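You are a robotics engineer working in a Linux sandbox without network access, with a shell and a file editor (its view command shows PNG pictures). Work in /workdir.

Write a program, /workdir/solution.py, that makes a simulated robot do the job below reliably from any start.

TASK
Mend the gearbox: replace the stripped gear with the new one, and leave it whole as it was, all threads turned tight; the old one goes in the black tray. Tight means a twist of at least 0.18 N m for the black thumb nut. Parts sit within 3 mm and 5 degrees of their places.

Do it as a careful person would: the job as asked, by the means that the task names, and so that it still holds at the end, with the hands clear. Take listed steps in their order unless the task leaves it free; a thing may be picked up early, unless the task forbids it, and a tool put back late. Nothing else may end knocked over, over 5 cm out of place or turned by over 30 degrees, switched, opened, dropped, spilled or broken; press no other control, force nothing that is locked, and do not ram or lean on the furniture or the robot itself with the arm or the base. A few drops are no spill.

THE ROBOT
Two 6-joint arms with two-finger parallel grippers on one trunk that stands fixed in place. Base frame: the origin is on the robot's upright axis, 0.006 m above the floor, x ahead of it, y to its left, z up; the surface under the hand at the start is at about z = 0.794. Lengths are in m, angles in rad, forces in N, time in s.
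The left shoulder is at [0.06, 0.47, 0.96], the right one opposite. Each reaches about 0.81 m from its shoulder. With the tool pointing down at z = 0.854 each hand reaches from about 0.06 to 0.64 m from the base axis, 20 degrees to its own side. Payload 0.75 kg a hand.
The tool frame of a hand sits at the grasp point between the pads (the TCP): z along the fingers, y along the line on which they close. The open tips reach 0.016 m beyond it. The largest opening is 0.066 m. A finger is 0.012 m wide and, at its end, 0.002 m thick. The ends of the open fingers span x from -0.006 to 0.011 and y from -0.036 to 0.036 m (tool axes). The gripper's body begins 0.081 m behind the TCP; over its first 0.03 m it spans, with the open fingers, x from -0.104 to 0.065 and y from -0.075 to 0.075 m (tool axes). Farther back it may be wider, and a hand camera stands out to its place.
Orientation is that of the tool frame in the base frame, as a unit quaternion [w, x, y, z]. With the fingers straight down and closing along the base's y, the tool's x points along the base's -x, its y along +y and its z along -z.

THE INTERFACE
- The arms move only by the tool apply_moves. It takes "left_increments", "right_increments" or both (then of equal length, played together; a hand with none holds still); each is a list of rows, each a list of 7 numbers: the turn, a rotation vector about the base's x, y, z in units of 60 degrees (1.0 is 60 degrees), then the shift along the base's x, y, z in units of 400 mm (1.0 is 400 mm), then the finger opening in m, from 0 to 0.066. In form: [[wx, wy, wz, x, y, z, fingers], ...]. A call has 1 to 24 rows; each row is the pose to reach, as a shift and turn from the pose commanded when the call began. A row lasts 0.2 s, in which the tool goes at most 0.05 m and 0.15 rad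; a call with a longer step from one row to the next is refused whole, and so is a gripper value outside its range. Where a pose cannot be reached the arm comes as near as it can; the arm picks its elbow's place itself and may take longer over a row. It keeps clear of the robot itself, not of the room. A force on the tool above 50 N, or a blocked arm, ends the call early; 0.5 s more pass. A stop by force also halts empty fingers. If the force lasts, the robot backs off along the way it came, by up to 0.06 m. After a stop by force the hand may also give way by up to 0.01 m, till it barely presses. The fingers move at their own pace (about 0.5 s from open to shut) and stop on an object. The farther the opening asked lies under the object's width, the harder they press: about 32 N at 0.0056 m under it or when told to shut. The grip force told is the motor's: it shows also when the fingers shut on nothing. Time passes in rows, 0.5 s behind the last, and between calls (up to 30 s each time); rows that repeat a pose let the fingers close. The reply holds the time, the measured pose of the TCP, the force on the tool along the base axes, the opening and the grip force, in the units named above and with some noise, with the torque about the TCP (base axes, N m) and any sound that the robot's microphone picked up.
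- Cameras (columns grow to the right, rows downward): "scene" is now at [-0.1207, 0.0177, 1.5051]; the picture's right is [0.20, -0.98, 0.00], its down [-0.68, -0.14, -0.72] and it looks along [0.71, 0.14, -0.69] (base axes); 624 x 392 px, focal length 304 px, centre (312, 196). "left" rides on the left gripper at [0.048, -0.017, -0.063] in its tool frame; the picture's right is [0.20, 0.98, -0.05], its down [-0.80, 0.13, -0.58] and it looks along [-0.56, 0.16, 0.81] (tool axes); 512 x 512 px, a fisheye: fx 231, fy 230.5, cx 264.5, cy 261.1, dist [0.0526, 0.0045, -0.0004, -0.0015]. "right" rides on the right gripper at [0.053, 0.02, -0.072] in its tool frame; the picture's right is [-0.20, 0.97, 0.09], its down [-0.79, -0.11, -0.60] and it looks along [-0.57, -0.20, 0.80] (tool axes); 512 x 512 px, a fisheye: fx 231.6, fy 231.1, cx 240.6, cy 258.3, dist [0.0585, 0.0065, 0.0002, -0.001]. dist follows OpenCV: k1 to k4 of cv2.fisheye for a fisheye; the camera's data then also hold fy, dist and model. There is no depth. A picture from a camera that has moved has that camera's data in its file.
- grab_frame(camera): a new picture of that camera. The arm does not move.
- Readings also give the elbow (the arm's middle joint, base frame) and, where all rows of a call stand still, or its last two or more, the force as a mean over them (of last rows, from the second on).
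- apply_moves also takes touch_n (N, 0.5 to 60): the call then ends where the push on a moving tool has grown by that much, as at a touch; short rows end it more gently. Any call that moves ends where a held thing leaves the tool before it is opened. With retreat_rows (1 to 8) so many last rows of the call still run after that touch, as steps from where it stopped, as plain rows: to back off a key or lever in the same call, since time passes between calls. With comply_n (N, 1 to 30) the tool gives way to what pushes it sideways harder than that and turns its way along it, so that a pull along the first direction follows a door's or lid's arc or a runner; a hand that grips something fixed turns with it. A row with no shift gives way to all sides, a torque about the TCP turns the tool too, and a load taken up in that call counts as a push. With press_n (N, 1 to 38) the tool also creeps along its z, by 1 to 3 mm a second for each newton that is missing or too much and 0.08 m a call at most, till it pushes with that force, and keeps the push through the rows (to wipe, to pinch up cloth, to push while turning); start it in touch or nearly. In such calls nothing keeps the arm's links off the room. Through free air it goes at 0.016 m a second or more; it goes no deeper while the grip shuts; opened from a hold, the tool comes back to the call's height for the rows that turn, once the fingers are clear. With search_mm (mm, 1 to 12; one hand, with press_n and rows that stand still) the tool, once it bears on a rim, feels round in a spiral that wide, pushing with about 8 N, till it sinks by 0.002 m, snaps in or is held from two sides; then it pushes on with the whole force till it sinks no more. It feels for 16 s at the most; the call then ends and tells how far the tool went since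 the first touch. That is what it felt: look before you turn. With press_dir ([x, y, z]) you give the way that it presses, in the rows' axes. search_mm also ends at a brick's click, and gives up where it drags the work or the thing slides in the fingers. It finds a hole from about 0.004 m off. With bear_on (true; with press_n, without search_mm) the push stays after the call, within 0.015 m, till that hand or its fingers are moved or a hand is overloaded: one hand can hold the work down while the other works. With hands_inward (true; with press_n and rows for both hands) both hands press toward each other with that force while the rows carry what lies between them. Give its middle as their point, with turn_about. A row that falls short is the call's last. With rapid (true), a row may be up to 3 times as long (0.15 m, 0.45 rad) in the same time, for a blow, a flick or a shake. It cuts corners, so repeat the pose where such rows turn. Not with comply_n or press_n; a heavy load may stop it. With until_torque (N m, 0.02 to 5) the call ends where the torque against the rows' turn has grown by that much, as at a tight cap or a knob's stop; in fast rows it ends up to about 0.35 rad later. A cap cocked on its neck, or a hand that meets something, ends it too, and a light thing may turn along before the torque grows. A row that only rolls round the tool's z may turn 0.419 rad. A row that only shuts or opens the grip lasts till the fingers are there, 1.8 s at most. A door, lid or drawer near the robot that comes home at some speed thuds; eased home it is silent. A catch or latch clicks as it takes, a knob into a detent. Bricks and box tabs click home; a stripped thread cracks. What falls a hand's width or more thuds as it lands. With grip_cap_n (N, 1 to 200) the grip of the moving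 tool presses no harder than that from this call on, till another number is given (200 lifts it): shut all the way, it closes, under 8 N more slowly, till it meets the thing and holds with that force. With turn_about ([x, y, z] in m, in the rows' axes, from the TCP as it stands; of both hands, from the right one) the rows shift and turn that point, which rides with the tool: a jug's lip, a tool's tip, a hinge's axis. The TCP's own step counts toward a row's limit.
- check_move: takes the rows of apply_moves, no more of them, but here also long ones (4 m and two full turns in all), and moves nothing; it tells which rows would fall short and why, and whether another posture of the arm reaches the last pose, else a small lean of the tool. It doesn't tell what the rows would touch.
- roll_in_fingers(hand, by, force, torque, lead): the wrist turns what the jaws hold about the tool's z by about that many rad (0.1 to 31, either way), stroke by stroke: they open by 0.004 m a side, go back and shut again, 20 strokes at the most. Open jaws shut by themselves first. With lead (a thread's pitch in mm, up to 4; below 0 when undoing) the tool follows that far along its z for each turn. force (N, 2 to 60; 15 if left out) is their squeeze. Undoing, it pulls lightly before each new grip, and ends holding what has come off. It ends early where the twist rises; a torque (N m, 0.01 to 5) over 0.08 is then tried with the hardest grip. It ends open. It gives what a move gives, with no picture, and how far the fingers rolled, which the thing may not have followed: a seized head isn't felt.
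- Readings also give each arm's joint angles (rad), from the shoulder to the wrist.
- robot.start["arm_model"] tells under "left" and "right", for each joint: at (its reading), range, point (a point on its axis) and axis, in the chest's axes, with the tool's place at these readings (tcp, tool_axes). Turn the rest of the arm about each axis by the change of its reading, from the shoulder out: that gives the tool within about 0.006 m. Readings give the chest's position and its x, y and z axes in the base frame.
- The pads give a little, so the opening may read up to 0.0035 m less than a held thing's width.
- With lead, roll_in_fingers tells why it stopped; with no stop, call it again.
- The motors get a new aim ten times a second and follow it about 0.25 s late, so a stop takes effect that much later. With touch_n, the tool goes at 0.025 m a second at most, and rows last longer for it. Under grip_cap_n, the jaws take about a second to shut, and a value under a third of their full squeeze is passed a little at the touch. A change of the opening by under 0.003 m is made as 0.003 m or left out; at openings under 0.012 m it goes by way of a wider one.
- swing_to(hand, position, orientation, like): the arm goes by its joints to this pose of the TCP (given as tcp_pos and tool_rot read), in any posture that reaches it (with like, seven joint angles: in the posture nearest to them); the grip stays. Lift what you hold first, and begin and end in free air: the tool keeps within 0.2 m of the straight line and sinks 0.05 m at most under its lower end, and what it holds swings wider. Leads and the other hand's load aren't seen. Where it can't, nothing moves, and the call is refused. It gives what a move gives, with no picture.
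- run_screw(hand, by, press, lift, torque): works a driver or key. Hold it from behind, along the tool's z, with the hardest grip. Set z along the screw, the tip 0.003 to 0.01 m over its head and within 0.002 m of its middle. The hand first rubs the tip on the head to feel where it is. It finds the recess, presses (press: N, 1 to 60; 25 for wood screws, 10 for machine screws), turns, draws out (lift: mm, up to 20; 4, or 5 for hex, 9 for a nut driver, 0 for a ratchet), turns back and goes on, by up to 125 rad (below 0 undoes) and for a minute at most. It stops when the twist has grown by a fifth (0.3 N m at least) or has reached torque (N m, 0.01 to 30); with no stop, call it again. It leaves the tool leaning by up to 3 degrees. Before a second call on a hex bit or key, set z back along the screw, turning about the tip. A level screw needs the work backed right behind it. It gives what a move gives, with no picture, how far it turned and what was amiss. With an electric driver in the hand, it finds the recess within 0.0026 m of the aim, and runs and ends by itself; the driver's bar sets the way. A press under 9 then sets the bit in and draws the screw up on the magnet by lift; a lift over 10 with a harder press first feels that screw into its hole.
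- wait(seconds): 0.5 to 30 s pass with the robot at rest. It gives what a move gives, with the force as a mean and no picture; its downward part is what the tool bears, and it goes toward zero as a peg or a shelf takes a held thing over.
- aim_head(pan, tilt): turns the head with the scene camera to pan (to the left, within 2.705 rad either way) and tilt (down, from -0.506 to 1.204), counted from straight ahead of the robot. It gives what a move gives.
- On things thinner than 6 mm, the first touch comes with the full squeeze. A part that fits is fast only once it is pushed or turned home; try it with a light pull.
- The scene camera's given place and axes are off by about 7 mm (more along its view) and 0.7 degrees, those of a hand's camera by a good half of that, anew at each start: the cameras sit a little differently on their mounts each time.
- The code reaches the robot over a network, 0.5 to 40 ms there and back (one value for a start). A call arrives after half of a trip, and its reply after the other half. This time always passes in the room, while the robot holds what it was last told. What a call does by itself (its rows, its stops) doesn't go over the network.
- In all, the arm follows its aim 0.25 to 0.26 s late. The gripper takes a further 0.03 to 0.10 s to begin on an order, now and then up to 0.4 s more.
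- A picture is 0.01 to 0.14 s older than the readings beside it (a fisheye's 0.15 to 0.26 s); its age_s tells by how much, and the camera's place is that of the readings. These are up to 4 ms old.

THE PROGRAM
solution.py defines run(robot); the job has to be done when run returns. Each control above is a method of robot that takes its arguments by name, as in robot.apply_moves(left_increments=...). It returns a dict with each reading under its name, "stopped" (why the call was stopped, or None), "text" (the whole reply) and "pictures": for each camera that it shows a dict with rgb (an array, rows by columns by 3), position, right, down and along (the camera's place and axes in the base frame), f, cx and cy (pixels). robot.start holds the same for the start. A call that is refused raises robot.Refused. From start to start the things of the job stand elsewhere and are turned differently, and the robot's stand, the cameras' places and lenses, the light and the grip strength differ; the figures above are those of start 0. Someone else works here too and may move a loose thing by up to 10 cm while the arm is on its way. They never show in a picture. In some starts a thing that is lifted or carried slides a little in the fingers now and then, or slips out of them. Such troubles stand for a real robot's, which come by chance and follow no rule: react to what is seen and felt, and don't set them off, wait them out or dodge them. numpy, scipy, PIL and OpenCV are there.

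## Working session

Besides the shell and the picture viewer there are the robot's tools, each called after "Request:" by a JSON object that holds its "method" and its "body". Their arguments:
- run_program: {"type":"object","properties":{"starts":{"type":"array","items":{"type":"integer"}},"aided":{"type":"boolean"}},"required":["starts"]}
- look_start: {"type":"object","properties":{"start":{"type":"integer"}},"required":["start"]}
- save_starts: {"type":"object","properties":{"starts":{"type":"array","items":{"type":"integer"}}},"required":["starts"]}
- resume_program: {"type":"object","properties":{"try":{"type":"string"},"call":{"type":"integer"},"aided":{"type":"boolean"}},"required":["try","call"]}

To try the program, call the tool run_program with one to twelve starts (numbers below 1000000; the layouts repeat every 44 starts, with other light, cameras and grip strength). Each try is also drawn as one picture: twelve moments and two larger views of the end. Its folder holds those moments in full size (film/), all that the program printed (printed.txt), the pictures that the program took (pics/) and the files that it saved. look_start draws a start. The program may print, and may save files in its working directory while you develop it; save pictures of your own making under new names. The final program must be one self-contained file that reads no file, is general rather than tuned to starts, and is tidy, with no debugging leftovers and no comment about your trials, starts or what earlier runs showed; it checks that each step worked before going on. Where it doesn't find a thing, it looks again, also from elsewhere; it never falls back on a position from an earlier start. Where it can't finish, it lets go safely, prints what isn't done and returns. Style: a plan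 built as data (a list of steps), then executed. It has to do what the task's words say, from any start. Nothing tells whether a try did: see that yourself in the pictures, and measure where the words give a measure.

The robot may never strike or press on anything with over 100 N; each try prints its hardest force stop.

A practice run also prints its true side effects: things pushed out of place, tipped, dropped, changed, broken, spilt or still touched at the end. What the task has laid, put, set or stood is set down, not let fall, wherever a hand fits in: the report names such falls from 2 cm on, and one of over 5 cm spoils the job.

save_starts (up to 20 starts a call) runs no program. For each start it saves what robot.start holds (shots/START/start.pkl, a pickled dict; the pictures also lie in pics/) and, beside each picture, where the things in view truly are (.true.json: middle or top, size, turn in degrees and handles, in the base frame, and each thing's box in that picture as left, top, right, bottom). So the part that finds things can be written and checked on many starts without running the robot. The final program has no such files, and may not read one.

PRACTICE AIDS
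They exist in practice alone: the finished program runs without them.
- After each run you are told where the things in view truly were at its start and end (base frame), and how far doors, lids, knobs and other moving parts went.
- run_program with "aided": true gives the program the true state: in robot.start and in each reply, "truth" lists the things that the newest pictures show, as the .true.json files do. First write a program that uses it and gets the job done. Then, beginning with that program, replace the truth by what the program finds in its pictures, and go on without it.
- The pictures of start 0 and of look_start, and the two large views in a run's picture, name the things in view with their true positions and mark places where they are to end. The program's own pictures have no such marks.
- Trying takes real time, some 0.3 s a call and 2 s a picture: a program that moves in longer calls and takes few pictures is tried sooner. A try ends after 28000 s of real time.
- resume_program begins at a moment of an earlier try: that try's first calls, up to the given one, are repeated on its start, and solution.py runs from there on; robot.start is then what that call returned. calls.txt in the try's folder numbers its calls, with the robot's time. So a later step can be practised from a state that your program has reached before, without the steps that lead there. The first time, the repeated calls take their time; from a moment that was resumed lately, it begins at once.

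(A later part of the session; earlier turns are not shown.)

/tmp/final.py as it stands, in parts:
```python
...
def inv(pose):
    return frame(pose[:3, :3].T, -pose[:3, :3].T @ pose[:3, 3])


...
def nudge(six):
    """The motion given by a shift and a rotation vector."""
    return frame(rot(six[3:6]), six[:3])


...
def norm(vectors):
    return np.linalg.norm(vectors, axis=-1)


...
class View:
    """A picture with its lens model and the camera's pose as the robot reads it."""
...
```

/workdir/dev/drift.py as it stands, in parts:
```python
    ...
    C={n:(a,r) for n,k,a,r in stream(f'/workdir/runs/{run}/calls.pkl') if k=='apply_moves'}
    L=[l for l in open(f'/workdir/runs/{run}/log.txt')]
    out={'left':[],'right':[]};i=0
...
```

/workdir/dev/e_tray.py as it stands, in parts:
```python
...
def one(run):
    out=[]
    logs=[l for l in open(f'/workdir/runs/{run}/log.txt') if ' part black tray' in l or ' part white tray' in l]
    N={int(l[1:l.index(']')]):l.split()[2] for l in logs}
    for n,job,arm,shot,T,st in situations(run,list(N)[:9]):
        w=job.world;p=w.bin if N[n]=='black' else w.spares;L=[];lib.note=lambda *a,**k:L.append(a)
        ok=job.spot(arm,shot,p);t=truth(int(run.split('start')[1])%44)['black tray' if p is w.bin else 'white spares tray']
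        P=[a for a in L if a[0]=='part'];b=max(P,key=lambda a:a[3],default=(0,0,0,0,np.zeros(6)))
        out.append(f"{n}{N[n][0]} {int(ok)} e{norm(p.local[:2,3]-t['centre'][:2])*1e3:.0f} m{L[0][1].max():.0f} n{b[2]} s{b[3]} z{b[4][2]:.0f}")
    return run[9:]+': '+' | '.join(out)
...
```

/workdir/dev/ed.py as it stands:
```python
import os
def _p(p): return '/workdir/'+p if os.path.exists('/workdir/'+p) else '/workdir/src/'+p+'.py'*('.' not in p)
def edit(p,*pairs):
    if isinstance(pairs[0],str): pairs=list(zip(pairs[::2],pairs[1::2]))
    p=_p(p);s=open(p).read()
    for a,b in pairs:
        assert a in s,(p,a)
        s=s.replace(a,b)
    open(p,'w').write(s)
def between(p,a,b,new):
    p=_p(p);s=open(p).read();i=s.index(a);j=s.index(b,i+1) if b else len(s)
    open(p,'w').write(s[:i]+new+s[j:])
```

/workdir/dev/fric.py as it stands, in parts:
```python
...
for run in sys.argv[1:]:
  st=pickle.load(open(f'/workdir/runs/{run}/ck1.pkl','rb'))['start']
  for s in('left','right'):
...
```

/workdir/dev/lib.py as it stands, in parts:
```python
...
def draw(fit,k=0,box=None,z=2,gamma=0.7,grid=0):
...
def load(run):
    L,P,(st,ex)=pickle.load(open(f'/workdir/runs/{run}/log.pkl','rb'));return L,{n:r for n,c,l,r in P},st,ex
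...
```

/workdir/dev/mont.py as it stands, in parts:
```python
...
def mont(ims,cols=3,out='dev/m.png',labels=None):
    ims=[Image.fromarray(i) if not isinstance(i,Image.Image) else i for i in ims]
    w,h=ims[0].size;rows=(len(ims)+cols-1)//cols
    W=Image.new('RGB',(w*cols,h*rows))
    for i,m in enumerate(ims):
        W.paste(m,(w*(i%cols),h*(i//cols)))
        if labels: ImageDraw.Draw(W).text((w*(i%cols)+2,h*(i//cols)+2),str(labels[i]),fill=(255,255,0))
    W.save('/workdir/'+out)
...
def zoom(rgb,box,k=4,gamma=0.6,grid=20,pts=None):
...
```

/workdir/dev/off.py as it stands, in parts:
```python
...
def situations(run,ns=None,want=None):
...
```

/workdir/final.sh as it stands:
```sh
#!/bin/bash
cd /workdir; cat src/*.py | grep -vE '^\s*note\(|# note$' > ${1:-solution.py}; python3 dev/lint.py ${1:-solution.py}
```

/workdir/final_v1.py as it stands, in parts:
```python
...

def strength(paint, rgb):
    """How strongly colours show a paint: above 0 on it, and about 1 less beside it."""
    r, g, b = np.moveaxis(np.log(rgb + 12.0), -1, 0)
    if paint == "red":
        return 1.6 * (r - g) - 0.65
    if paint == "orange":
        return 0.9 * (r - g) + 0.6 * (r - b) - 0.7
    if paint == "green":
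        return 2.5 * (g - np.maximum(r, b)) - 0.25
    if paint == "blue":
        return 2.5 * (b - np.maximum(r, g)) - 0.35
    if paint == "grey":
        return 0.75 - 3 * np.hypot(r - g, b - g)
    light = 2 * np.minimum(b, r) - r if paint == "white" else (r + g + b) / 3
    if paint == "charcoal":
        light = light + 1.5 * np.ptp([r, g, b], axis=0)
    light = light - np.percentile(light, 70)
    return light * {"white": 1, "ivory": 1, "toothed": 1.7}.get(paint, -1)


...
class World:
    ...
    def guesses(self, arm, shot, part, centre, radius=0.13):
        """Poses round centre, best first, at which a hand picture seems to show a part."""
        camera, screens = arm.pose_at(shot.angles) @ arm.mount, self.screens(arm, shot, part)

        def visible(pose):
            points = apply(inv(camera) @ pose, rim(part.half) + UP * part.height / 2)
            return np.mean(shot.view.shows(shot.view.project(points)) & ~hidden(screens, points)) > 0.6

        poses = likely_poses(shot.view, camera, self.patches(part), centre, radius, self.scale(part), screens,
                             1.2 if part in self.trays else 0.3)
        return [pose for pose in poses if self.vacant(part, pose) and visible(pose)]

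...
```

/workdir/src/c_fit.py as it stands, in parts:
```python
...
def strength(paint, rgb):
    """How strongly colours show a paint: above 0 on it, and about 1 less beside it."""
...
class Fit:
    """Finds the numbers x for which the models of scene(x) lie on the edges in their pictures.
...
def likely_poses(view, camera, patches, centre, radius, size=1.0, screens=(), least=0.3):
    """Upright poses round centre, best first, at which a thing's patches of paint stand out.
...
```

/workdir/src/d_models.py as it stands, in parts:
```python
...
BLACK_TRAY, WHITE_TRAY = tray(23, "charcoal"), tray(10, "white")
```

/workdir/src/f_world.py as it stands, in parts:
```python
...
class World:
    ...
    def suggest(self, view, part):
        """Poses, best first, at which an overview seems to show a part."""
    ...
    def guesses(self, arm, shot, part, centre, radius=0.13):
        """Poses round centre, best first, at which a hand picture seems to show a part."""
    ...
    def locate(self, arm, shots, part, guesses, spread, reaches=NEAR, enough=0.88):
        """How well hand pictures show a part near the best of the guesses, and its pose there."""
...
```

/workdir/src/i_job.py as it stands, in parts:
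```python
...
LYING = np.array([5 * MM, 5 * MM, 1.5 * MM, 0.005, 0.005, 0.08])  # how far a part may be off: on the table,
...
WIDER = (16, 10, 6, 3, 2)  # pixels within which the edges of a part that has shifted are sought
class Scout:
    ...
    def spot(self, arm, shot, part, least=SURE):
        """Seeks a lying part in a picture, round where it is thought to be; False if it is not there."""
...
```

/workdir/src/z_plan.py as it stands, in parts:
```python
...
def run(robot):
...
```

View /workdir/dev/m.png

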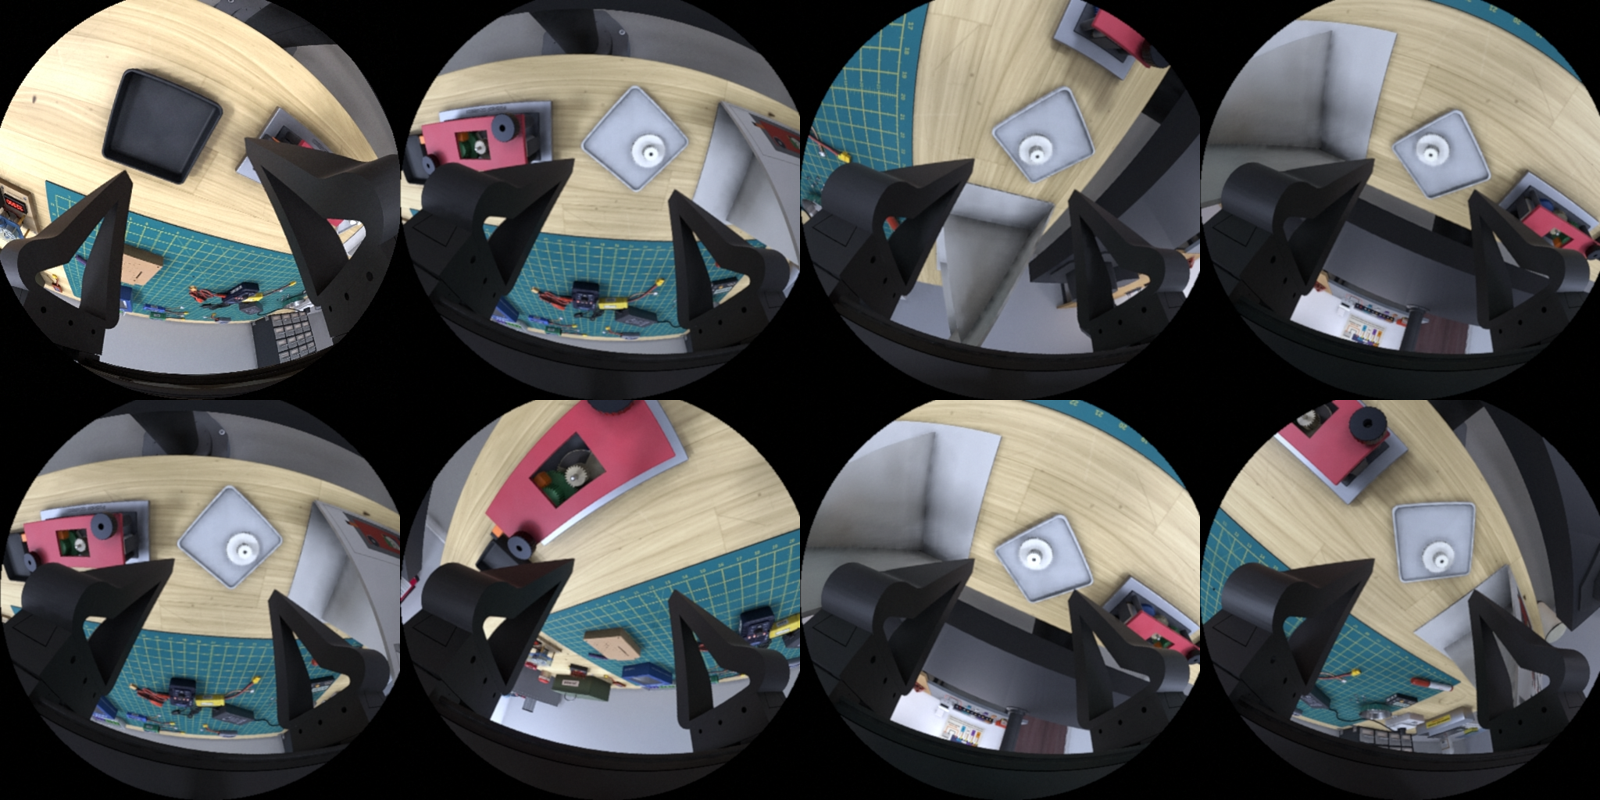

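```bash
cd /workdir && cat dev/off.py; cat dev/note.py; ls -d runs/* | wc -l; df -h /workdir | tail -1
```

```text
"""situations(run) yields (n, job, arm, shot, truth, stack) for every picture, with the job as it was before that picture was used"""
from lib import *
import lib
def situations(run,ns=None,want=None):
    d=f'/workdir/runs/{run}';ck=pickle.load(open(sorted(glob.glob(d+'/ck*.pkl'))[0],'rb'))
    job=Job(Fake(ck['start']));w=job.world
    b=Bench.__new__(Bench);b.__dict__.update(ck['bench']);b.from_bulk=b.depth(b.from_clutter>-b.BULKY)-b.BULKY;job.planner=Planner(w,b);job.__dict__.update(ck['job'])
    T={n:{t['name']:t for t in r.get('truth') or [] if 'centre' in t} for n,k,a,r in stream(d+'/calls.pkl') if k=='grab_frame'}
    for s in stream(d+'/states.pkl'):
        if ns is not None and s['n'] not in ns: continue
        w.state[:]=s['state'];w.covariance=s['cov']
        for a,v in zip(w.arms,s['arms']):a.__dict__.update(v)
        for p,(h,l,_) in zip(w.parts+w.trays,s['parts']):p.holder=None if h is None else w if h=='w' else w.arms[h];p.local=l
        for p,b in zip(w.parts,s['booked']):p.booked=b
        arm=([a for a in w.arms if a.side==s['camera']]+[None])[0]
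        if want and not want(job,arm,s['stack']):continue
        view=View(picture(run,s['n']))
        yield s['n'],job,arm,Shot(view,arm.angles,arm.opening) if arm else view,T[s['n']],s['stack']
def sit(run,n): return next(situations(run,[n]))
import pickle,os,time as _time
np.set_printoptions(precision=1,suppress=True,linewidth=200)
_LOG=[];_T={};_TN=[None]
_NAMES={'cover':'red gearbox cover','rod':'orange pusher rod','white tray':'white spares tray'}
def note(*a,fit=None,truth=None):
    a=[round(float(x),4 if abs(x)<.1 else 2) if isinstance(x,(float,np.floating)) else x for x in a]
    if fit is not None:
        view,things,_=fit.scene(fit.x)[0];pts=[]
        for (s,pose),(P,E,N,W,_) in zip(things,fit.matches[0]):
            p=view.project(apply(pose,P));pts.append(np.c_[p,(abs(((p-E)*N).sum(1))<1.2)&(W>.2)])
        with open('fits.pkl','ab') as f: pickle.dump((Spy.n,a[:2],np.vstack(pts).astype('f4'),[t[1] for t in things]),f)
    if truth is not None and _TN[0]:
        for t in _TN[0]:
            if t['name']=='gearbox' and 'centre' in t: a+=['TRUE box',t['centre'],t['yaw'],t['tilt'],'err',(truth.state[:2]-t['centre'][:2])*1000,round((truth.table-t['foot_top_z'][0])*1000,1),round(np.degrees(wrap(truth.state[3]))-t['yaw'],1),round(truth.size,3)]
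    with open('log.txt','a') as f: print(f'[{Spy.n}]',*a,file=f)
def tr(*names):
    note('TRUTH',[(t['name'],t['centre'],t['foot_top_z'],t['yaw'],t['tilt']) for t in _TN[0] or [] if 'centre' in t and any(n in t['name'] for n in names)])
class Spy:
    n=0;hook=None
    def __init__(s,r): s.r=r;s.start=r.start;s.Refused=r.Refused;s.last=r.start;s.see(r.start)
    def see(s,r):
        _TN[0]=r.get('truth');_T.update({t['name']:t for t in r.get('truth') or [] if 'centre' in t})
    def __getattr__(s,k):
        def f(**a):
            if k=='apply_moves' and Spy.hook: Spy.hook(a)
            r=getattr(s.r,k)(**a);Spy.n+=1
            if k=='grab_frame': s.see(r);dump_state(Spy.n,a['camera'])
            else:
                s.last=r
                ex=[l for l in r['text'].split('\n') if not l.startswith(('t:','left_','right_','chest','head ','left joints allow','right joints allow','stops so far','hardest press','stopped in row'))]
                if ex or r['stopped']: note('REPLY',k,r['stopped'],ex)
            with open('calls.pkl','ab') as fh: pickle.dump((Spy.n,k,a,{x:y for x,y in r.items() if x!='pictures'}),fh)
            return r
        return f
_ARM=('aim','sag','band','jaws','resting','bracket','told','angles','opening','jacobian','flicked')
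def save(job,i):
    w=job.world
    for a in w.arms:a.take(job.robot.wait(seconds=.5)) if a is w.arms[0] else a.take(w.arms[0].reply)
    def h(p): return None if p.holder is None else 'w' if p.holder is w else w.arms.index(p.holder)
    d=dict(i=i,n=Spy.n,start=job.robot.start,state=w.state.copy(),cov=w.covariance,arms=[{k:getattr(a,k) for k in _ARM} for a in w.arms],
        parts=[(h(p),p.local,p.seat) for p in w.parts+w.trays],bench=job.planner.bench.__dict__ if job.planner else None,T=_T,
        job={k:v for k,v in job.__dict__.items() if isinstance(v,(np.ndarray,float,int,bool))},booked=[p.booked for p in w.parts])
    pickle.dump(d,open(f'ck{i}.pkl','wb'));note('CHECKPOINT',i,'call',Spy.n,'t',w.arms[0].reply['t'],'cpu',round(_time.process_time()))
def restore(robot):
    """the checkpoint whose time is that of robot.start, from the run named in /workdir/dev/resume.txt"""
    run,i=open('/workdir/dev/resume.txt').read().split()[:2];d=pickle.load(open(f'/workdir/runs/{run}/ck{i}.pkl','rb'))
    now=robot.start;robot.start=d['start'];job=Job(robot);w=job.world;Spy.n=d['n'];_T.update(d['T'])
    w.state[:]=d['state'];w.covariance=d['cov'];job.__dict__.update(d['job'])
    for a,v in zip(w.arms,d['arms']):a.__dict__.update(v);a.take(now)
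    for p,(h,l,s) in zip(w.parts+w.trays,d['parts']):p.holder=None if h is None else w if h=='w' else w.arms[h];p.local=l
    for p,b in zip(w.parts,d.get('booked',[])):p.booked=b
    b=Bench.__new__(Bench);b.__dict__.update(d['bench']);b.from_bulk=b.depth(b.from_clutter>-b.BULKY)-b.BULKY;job.planner=Planner(w,b)
    return job,d['i']
def restore_at(robot):
    """the state at picture n (third word of resume.txt); resume at call n-1"""
    run,i,n=open('/workdir/dev/resume.txt').read().split();now=robot.start;job,i=restore(robot);w=job.world
    with open(f'/workdir/runs/{run}/states.pkl','rb') as f:
        while True:
            s=pickle.load(f)
            if s['n']==int(n):break
    w.state[:]=s['state'];w.covariance=s['cov'];Spy.n=int(n)-1
    for a,v in zip(w.arms,s['arms']):a.__dict__.update(v);a.take(now)
    for p,(h,l,_) in zip(w.parts+w.trays,s['parts']):p.holder=None if h is None else w if h=='w' else w.arms[h];p.local=l
    return job,i
_JOB=[None]
def dump_state(n,camera):
    job=_JOB[0]
    if job is None: return
    w=job.world
    def h(p): return None if p.holder is None else 'w' if p.holder is w else w.arms.index(p.holder)
    import traceback
    d=dict(n=n,camera=camera,state=w.state.copy(),cov=w.covariance,arms=[{k:getattr(a,k) for k in _ARM} for a in w.arms],parts=[(h(p),p.local,p.seat) for p in w.parts+w.trays],booked=[p.booked for p in w.parts],
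        stack=[f.name for f in traceback.extract_stack()][:-2])
    with open('states.pkl','ab') as f: pickle.dump(d,f)
128
/dev/vda        252G   18G   64G  22% /
```

```bash
cd /workdir/dev && cat > t215.py <<'EOF'
from lib import *
from PIL import Image
ims=[]
for n in ('063_left','067_left','073_left','083_left','099_left','120_left'):
    f=f'/workdir/runs/042_start215/pics/{n}.png';d=json.load(open(f[:-3]+'json'));d['rgb']=np.array(Image.open(f).convert('RGB'));v=View(d)
    L=[]
    import lib
    lib.note=lambda *a,**k:L.append(a)
    P=likely_poses(v,v.pose,[("white", (0, 0, 7), (48.5, 48.4))],np.array([0.345,0.204,0.794]),0.13,1.0,(),0.3)
    g=P[0]
    def scene(x): return [(v,[(WHITE_TRAY,inv(v.pose)@g@nudge(x))],1)]
    fit=Fit(scene,[.005,.005,.01,.03,.03,.08],WIDER)
    print(n,L[:1],g[:3,3],fit.share,fit.x*1000)
    ims.append(draw(fit,0,200,2))
    if n=='063_left':
        s=strength('white',v.rgb);print(v.rgb[160,290],v.rgb[260,300],v.rgb[120,220],s[160,290],s[260,300],s[120,220])
        ims.append(zoom(np.dstack([np.clip(128+200*s,0,255)]*3),(200,80,400,280),2,1))
mont(ims,4)
EOF
python3 t215.py
```

```text
063_left [('merits', array([110.26,  88.5 ,  48.41,  44.62]))] [0.34 0.2  0.79] 0.8859649122807017 [ 1.73 -0.27 -5.52  3.56  9.89 37.49]
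[183.34 195.13 219.05] [190.98 179.7  152.01] [172.79 162.65 135.68] 0.5552192 0.16722393 0.05139637
067_left [('merits', array([ 60.62, 111.5 ,  44.78,  45.9 ]))] [0.34 0.21 0.79] 0.8771929824561403 [ 2.94  1.72 -4.74 17.52 27.39 39.03]
073_left [('merits', array([109.75,  55.36,  42.83,  40.19]))] [0.34 0.2  0.79] 0.8 [  -0.65   -0.09  -10.92   20.54 -127.67   29.75]
083_left [('merits', array([111.26,  86.07,  47.97,  44.59]))] [0.34 0.2  0.79] 0.9259259259259259 [ 1.61 -0.32 -5.38  1.42  8.45 37.34]
099_left [('merits', array([110.05,  54.91,  42.12,  41.15]))] [0.34 0.2  0.79] 0.8727272727272727 [-0.76  1.27 -4.62  4.87 -6.79 36.41]
120_left [('merits', array([112.24,  58.03,  46.09,  43.17]))] [0.34 0.2  0.79] 0.9035087719298246 [ -0.2   -1.45  -5.8   21.86 -11.78  37.38]
```

```bash
cd /workdir && grep -n "merits" src/*.py | cut -c1-200; for t in white black; do echo $t; for r in runs/0{23,25,29,30,35,37,41}_*; do [ -f $r/log.txt ] && grep -B1 -m1 " part $t tray" $r/log.txt | grep -o 'merits \[[^]]*' | tr -d '[' | awk '{printf "%d/%d\n",$2,$3}'; done | sort -n | tr '\n' ' '; echo; done
cd dev; cat > e_tray2.py <<'EOF'
"""false positives of the tray finder: seek each tray in pictures round where the camera looks, gate lowered"""
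from off import *
from multiprocessing import Pool
import lib
orig=lib.likely_poses
def one(run):
    out=[];k=0
    for n,job,arm,shot,T,st in situations(run,want=lambda job,arm,st:arm is not None and all(t.local is not None for t in job.world.trays) and 'view' in st):
        w=job.world;k+=1
        if k%3: continue
        if k>18:break
        cam=arm.pose@arm.mount
        for p in w.trays:
            true=p.local.copy()
            for dx,dy in ((0,.15),(0,-.15),(.15,0),(0,.3)):
                c=np.r_[cam[:2,3]+(dx,dy),w.table+.002];L=[];lib.note=lambda *a,**kw:L.append(a)
                lib.likely_poses=lambda *a:orig(*a[:-1],0.75)
                G=w.guesses(arm,shot,p,c)
                for g in G:
                    if norm((g-true)[:2,3])<.04: continue
                    s,pose=w.locate(arm,[shot],p,[g],LYING*[1,1,3,1,1,1],WIDER)
                    if s>.5 and abs(pose[2,3]-w.table)<.015 and norm((pose-true)[:2,3])>.04: out.append(f'{n}{p.name[0]} s{s:.2f}')
                    else: out.append('.')
    return run[9:]+': '+''.join(out)
runs=[d.split('/')[-1] for d in sorted(glob.glob('/workdir/runs/0[34][1357]_*')) if glob.glob(d+'/ck1.pkl')]
print('\n'.join(Pool(2).map(one,runs)))
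EOF
time timeout 560 python3 e_tray2.py
```

```text
src/c_fit.py:254:    note("merits", np.array([100 * merit for merit, _ in ranked[:4]]))
white
122/41 133/45 138/106 140/98 143/47 144/46 145/48 147/46 149/44 149/50 153/55 154/53 157/48 157/57 157/89 158/47 158/50 159/54 161/50 161/55 161/64 162/76 165/54 165/72 167/46 167/94 170/46 172/52 172/57 173/100 173/83 174/52 174/54 177/89 178/115 178/51 180/101 180/118 180/51 181/121 181/126 181/51 184/82 185/54 185/54 186/50 186/88 187/57 192/52 193/54 195/60 196/56 196/80 197/134 197/165 198/51 202/56 206/93 207/114 209/57 212/58 213/60 219/64 228/60 
black
175/64 188/76 189/68 190/66 190/90 192/141 194/61 196/60 199/65 201/62 203/61 203/67 204/58 204/58 204/60 204/60 205/111 205/60 206/58 206/69 206/72 207/60 207/61 207/62 207/67 208/60 208/61 208/62 208/63 208/64 208/68 209/57 209/60 209/60 209/60 209/60 209/61 209/61 209/62 209/63 209/70 209/72 210/110 210/62 210/63 210/82 211/62 211/62 211/63 211/63 211/64 212/61 212/64 213/57 213/60 213/62 214/62 215/108 215/62 215/67 215/73 216/63 216/67 217/60 
176: 28b s0.51......
177: .26w s0.67.
178: 15b s0.7015w s0.95...
179: .38b s0.7238b s0.60.50b s0.53.
180: ....
181: ......
182: .15w s0.71.38b s0.5638b s0.82.....
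183: .............
184: ....181b s0.58.
185: .......50w s0.6850w s0.68.
186: 15w s0.55.360b s0.74..
187: ....52w s0.57
188: ...1039b s0.51
189: ..
190: 
191: 36w s0.51.569b s0.70586w s0.71586w s0.75
192: .
193: ...
194: ...38b s0.5652b s0.72..52w s0.75
195: .36b s0.5436b s0.6236b s0.5236w s0.68
225: 15w s0.69
227: .......
228: .38b s0.53....
230: ....
196: .
197: .....
198: 15w s0.68.38b s0.55...
199: 38w s0.51.
200: 26w s0.68....
201: ......
202: .........
203: .....37b s0.6850b s0.7550w s0.76.
204: ....
205: 28b s0.60.28w s0.56.50b s0.73.
206: ..
207: .28b s0.55
real	1m21.411s
user	2m18.680s
sys	0m0.723s
```

```bash
cd /workdir/dev && cat > e_tray3.py <<'EOF'
"""white tray: overview suggestion and first hand picture, old and new paint"""
from off import *
from multiprocessing import Pool
from PIL import Image
import lib
old=lib.strength
def new(paint,rgb):
    if paint!='white':return old(paint,rgb)
    r,g,b=np.moveaxis(np.log(rgb+12.0),-1,0);l=2*np.minimum(b,r+0.2)-r
    return l-np.percentile(l,70)
def one(run):
    out=[]
    logs=[l for l in open(f'/workdir/runs/{run}/log.txt') if ' part white tray' in l]
    N=[int(l[1:l.index(']')]) for l in logs][:1]
    true=pickle.load(open(f'/workdir/runs/{run}/ck1.pkl','rb'))['parts'][-1][1]
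    for n,job,arm,shot,T,st in situations(run,[4]+N):
        w=job.world;p=w.spares;loc=p.local
        for f in (old,new):
            lib.strength=f;L=[];lib.note=lambda *a,**k:L.append(a);p.local=loc
            if arm is None:
                w.state[[0,1,3]]=pickle.load(open(f'/workdir/runs/{run}/ck1.pkl','rb'))['state'][[0,1,3]]
                G=w.suggest(shot,p);out.append('r'+str(([i for i,g in enumerate(G) if norm((g-true)[:2,3])<.04]+[9])[0]));continue
            ok=job.spot(arm,shot,p)
            P=[a for a in L if a[0]=='part'];b=max(P,key=lambda a:a[3],default=(0,0,0,0,np.zeros(6)))
            out.append(f"{int(ok)} e{norm((p.local-true)[:2,3])*1e3:.0f} m{L[0][1].max():.0f} s{100*b[3]:.0f}")
    return run[9:]+':'+' '.join(out)
runs=[d.split('/')[-1] for d in sorted(glob.glob('/workdir/runs/0[34][01357]_*')) if glob.glob(d+'/ck1.pkl') and glob.glob(d+'/states.pkl')]
print(' | '.join(Pool(2).map(one,runs)))
EOF
time timeout 560 python3 e_tray3.py
```

```text
160:r0 r0 1 e0 m186 s90 1 e0 m187 s90 | 161:r0 r0 1 e0 m174 s92 1 e0 m174 s92 | 162:r0 r0 1 e0 m123 s87 1 e0 m123 s87 | 163:r0 r0 1 e0 m180 s93 1 e0 m186 s93 | 164:r0 r0 1 e0 m214 s90 1 e0 m203 s90 | 166:r0 r0 1 e0 m178 s97 1 e0 m182 s97 | 168:r0 r0 1 e0 m197 s94 1 e0 m174 s94 | 169:r0 r0 1 e0 m181 s89 1 e0 m187 s89 | 170:r0 r0 1 e0 m187 s91 1 e0 m187 s91 | 172:r0 r0 1 e0 m195 s90 1 e0 m168 s90 | 173:r0 r0 1 e0 m197 s90 1 e0 m206 s90 | 175:r0 r0 1 e0 m158 s90 1 e0 m166 s90 | 176:r0 r0 1 e0 m186 s94 1 e0 m196 s94 | 177:r0 r0 1 e0 m157 s88 1 e0 m183 s88 | 178:r0 r0 1 e0 m161 s89 1 e0 m161 s89 | 179:r0 r0 1 e0 m158 s88 1 e0 m158 s88 | 180:r0 r0 1 e0 m168 s93 1 e0 m164 s93 | 181:r0 r0 1 e0 m162 s90 1 e0 m171 s90 | 182:r0 r0 1 e0 m153 s94 1 e0 m159 s94 | 183:r0 r0 1 e0 m203 s92 1 e0 m181 s92 | 184:r0 r0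 1 e0 m157 s89 1 e0 m175 s89 | 185:r0 r0 1 e0 m198 s93 1 e0 m179 s93 | 186:r0 r0 1 e0 m174 s93 1 e0 m175 s93 | 187:r0 r0 1 e0 m154 s93 1 e0 m154 s93 | 188:r0 r0 1 e0 m157 s92 1 e0 m157 s92 | 189:r0 r0 1 e0 m192 s89 1 e0 m197 s89 | 190:r0 r0 1 e0 m193 s93 1 e0 m190 s93 | 191:r0 r0 1 e0 m138 s93 1 e0 m144 s93 | 192:r0 r0 1 e0 m144 s88 1 e0 m153 s88 | 193:r0 r0 1 e0 m140 s90 1 e0 m157 s90 | 194:r0 r0 1 e0 m182 s93 1 e0 m186 s93 | 195:r0 r0 1 e0 m165 s89 1 e0 m165 s89 | 225:r0 r0 1 e0 m163 s92 1 e0 m168 s92 | 227:r0 r0 1 e0 m144 s89 1 e0 m152 s89 | 228:r0 r0 1 e0 m207 s92 1 e0 m199 s92 | 230:r0 r0 1 e0 m166 s93 1 e0 m163 s93 | 196:r0 r0 1 e0 m197 s89 1 e0 m191 s89 | 197:r0 r0 1 e0 m160 s86 1 e0 m160 s86 | 198:r0 r0 1 e0 m149 s90 1 e0 m155 s90 | 199:r0 r0 1 e0 m180 s94 1 e0 m179 s94 | 200:r0 r0 1 e0 m185 s89 1 e0 m187 s89 | 201:r0 r0 1 e0 m186 s90 1 e0 m185 s90 | 202:r0 r0 1 e0 m186 s91 1 e0 m185 s91 | 203:r0 r0 1 e0 m212 s89 1 e0 m213 s89 | 204:r0 r0 1 e0 m171 s91 1 e0 m170 s91 | 205:r0 r0 1 e0 m146 s70 1 e0 m146 s70 | 206:r0 r0 1 e0 m179 s93 1 e0 m179 s93 | 207:r0 r0 1 e0 m161 s93 1 e0 m168 s93
real	0m33.965s
user	1m4.099s
sys	0m1.110s
```

```bash
cd /workdir && stat -c '%z %n' final_v1.py runs/042_start208/film.png runs/042_start219/film.png runs/042_start219 runs/041_start207/film.png src_bak13; cd dev; cat > /tmp/e.py <<'EOF'
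from ed import *
edit('b_view' if 'def strength' in open('/workdir/src/b_view.py').read() else 'c_fit','2 * np.minimum(b, r) - r if','2 * np.minimum(b, r + 0.2) - r if')
edit('f_world','''1.2 if part in self.trays else 0.3)''','''{self.bin: 1.2, self.spares: 0.9}.get(part, 0.3))''')
EOF
PYTHONPATH=. python3 /tmp/e.py; python3 t215.py; cd ..; ./final.sh
```

```text
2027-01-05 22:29:54.818855518 +0000 final_v1.py
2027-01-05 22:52:49.491262269 +0000 runs/042_start208/film.png
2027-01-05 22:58:00.359275381 +0000 runs/042_start219/film.png
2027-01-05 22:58:00.639275393 +0000 runs/042_start219
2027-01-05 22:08:54.899151147 +0000 runs/041_start207/film.png
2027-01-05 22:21:35.371377935 +0000 src_bak13
063_left [('merits', array([153.3 , 106.93,  47.42,  46.69]))] [0.34 0.2  0.79] 0.8859649122807017 [ 1.73 -0.26 -5.56  4.61 10.45 37.77]
[183.34 195.13 219.05] [190.98 179.7  152.01] [172.79 162.65 135.68] 0.7906351 0.06678057 -0.049046993
067_left [('merits', array([155.11,  91.54,  45.92,  45.03]))] [0.34 0.21 0.79] 0.8421052631578947 [ 2.99  1.75 -4.82 20.48 29.76 40.37]
073_left [('merits', array([153.69,  53.32,  48.75,  47.08]))] [0.34 0.2  0.79] 0.9 [ -0.9   -0.61  -5.63  -2.16 -31.47  30.94]
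083_left [('merits', array([153.99, 106.14,  46.99,  45.93]))] [0.34 0.2  0.79] 0.9074074074074074 [ 1.62 -0.29 -5.48  4.24  8.49 38.  ]
099_left [('merits', array([152.96,  52.79,  50.12,  47.59]))] [0.34 0.2  0.79] 0.8090909090909091 [-1.17 -0.75 -4.85 -1.57 -9.72 35.42]
120_left [('merits', array([154.84,  61.68,  45.75,  45.18]))] [0.34 0.2  0.79] 0.9035087719298246 [-0.22 -1.46 -5.81 23.69 -9.72 36.58]
2225 lines
```

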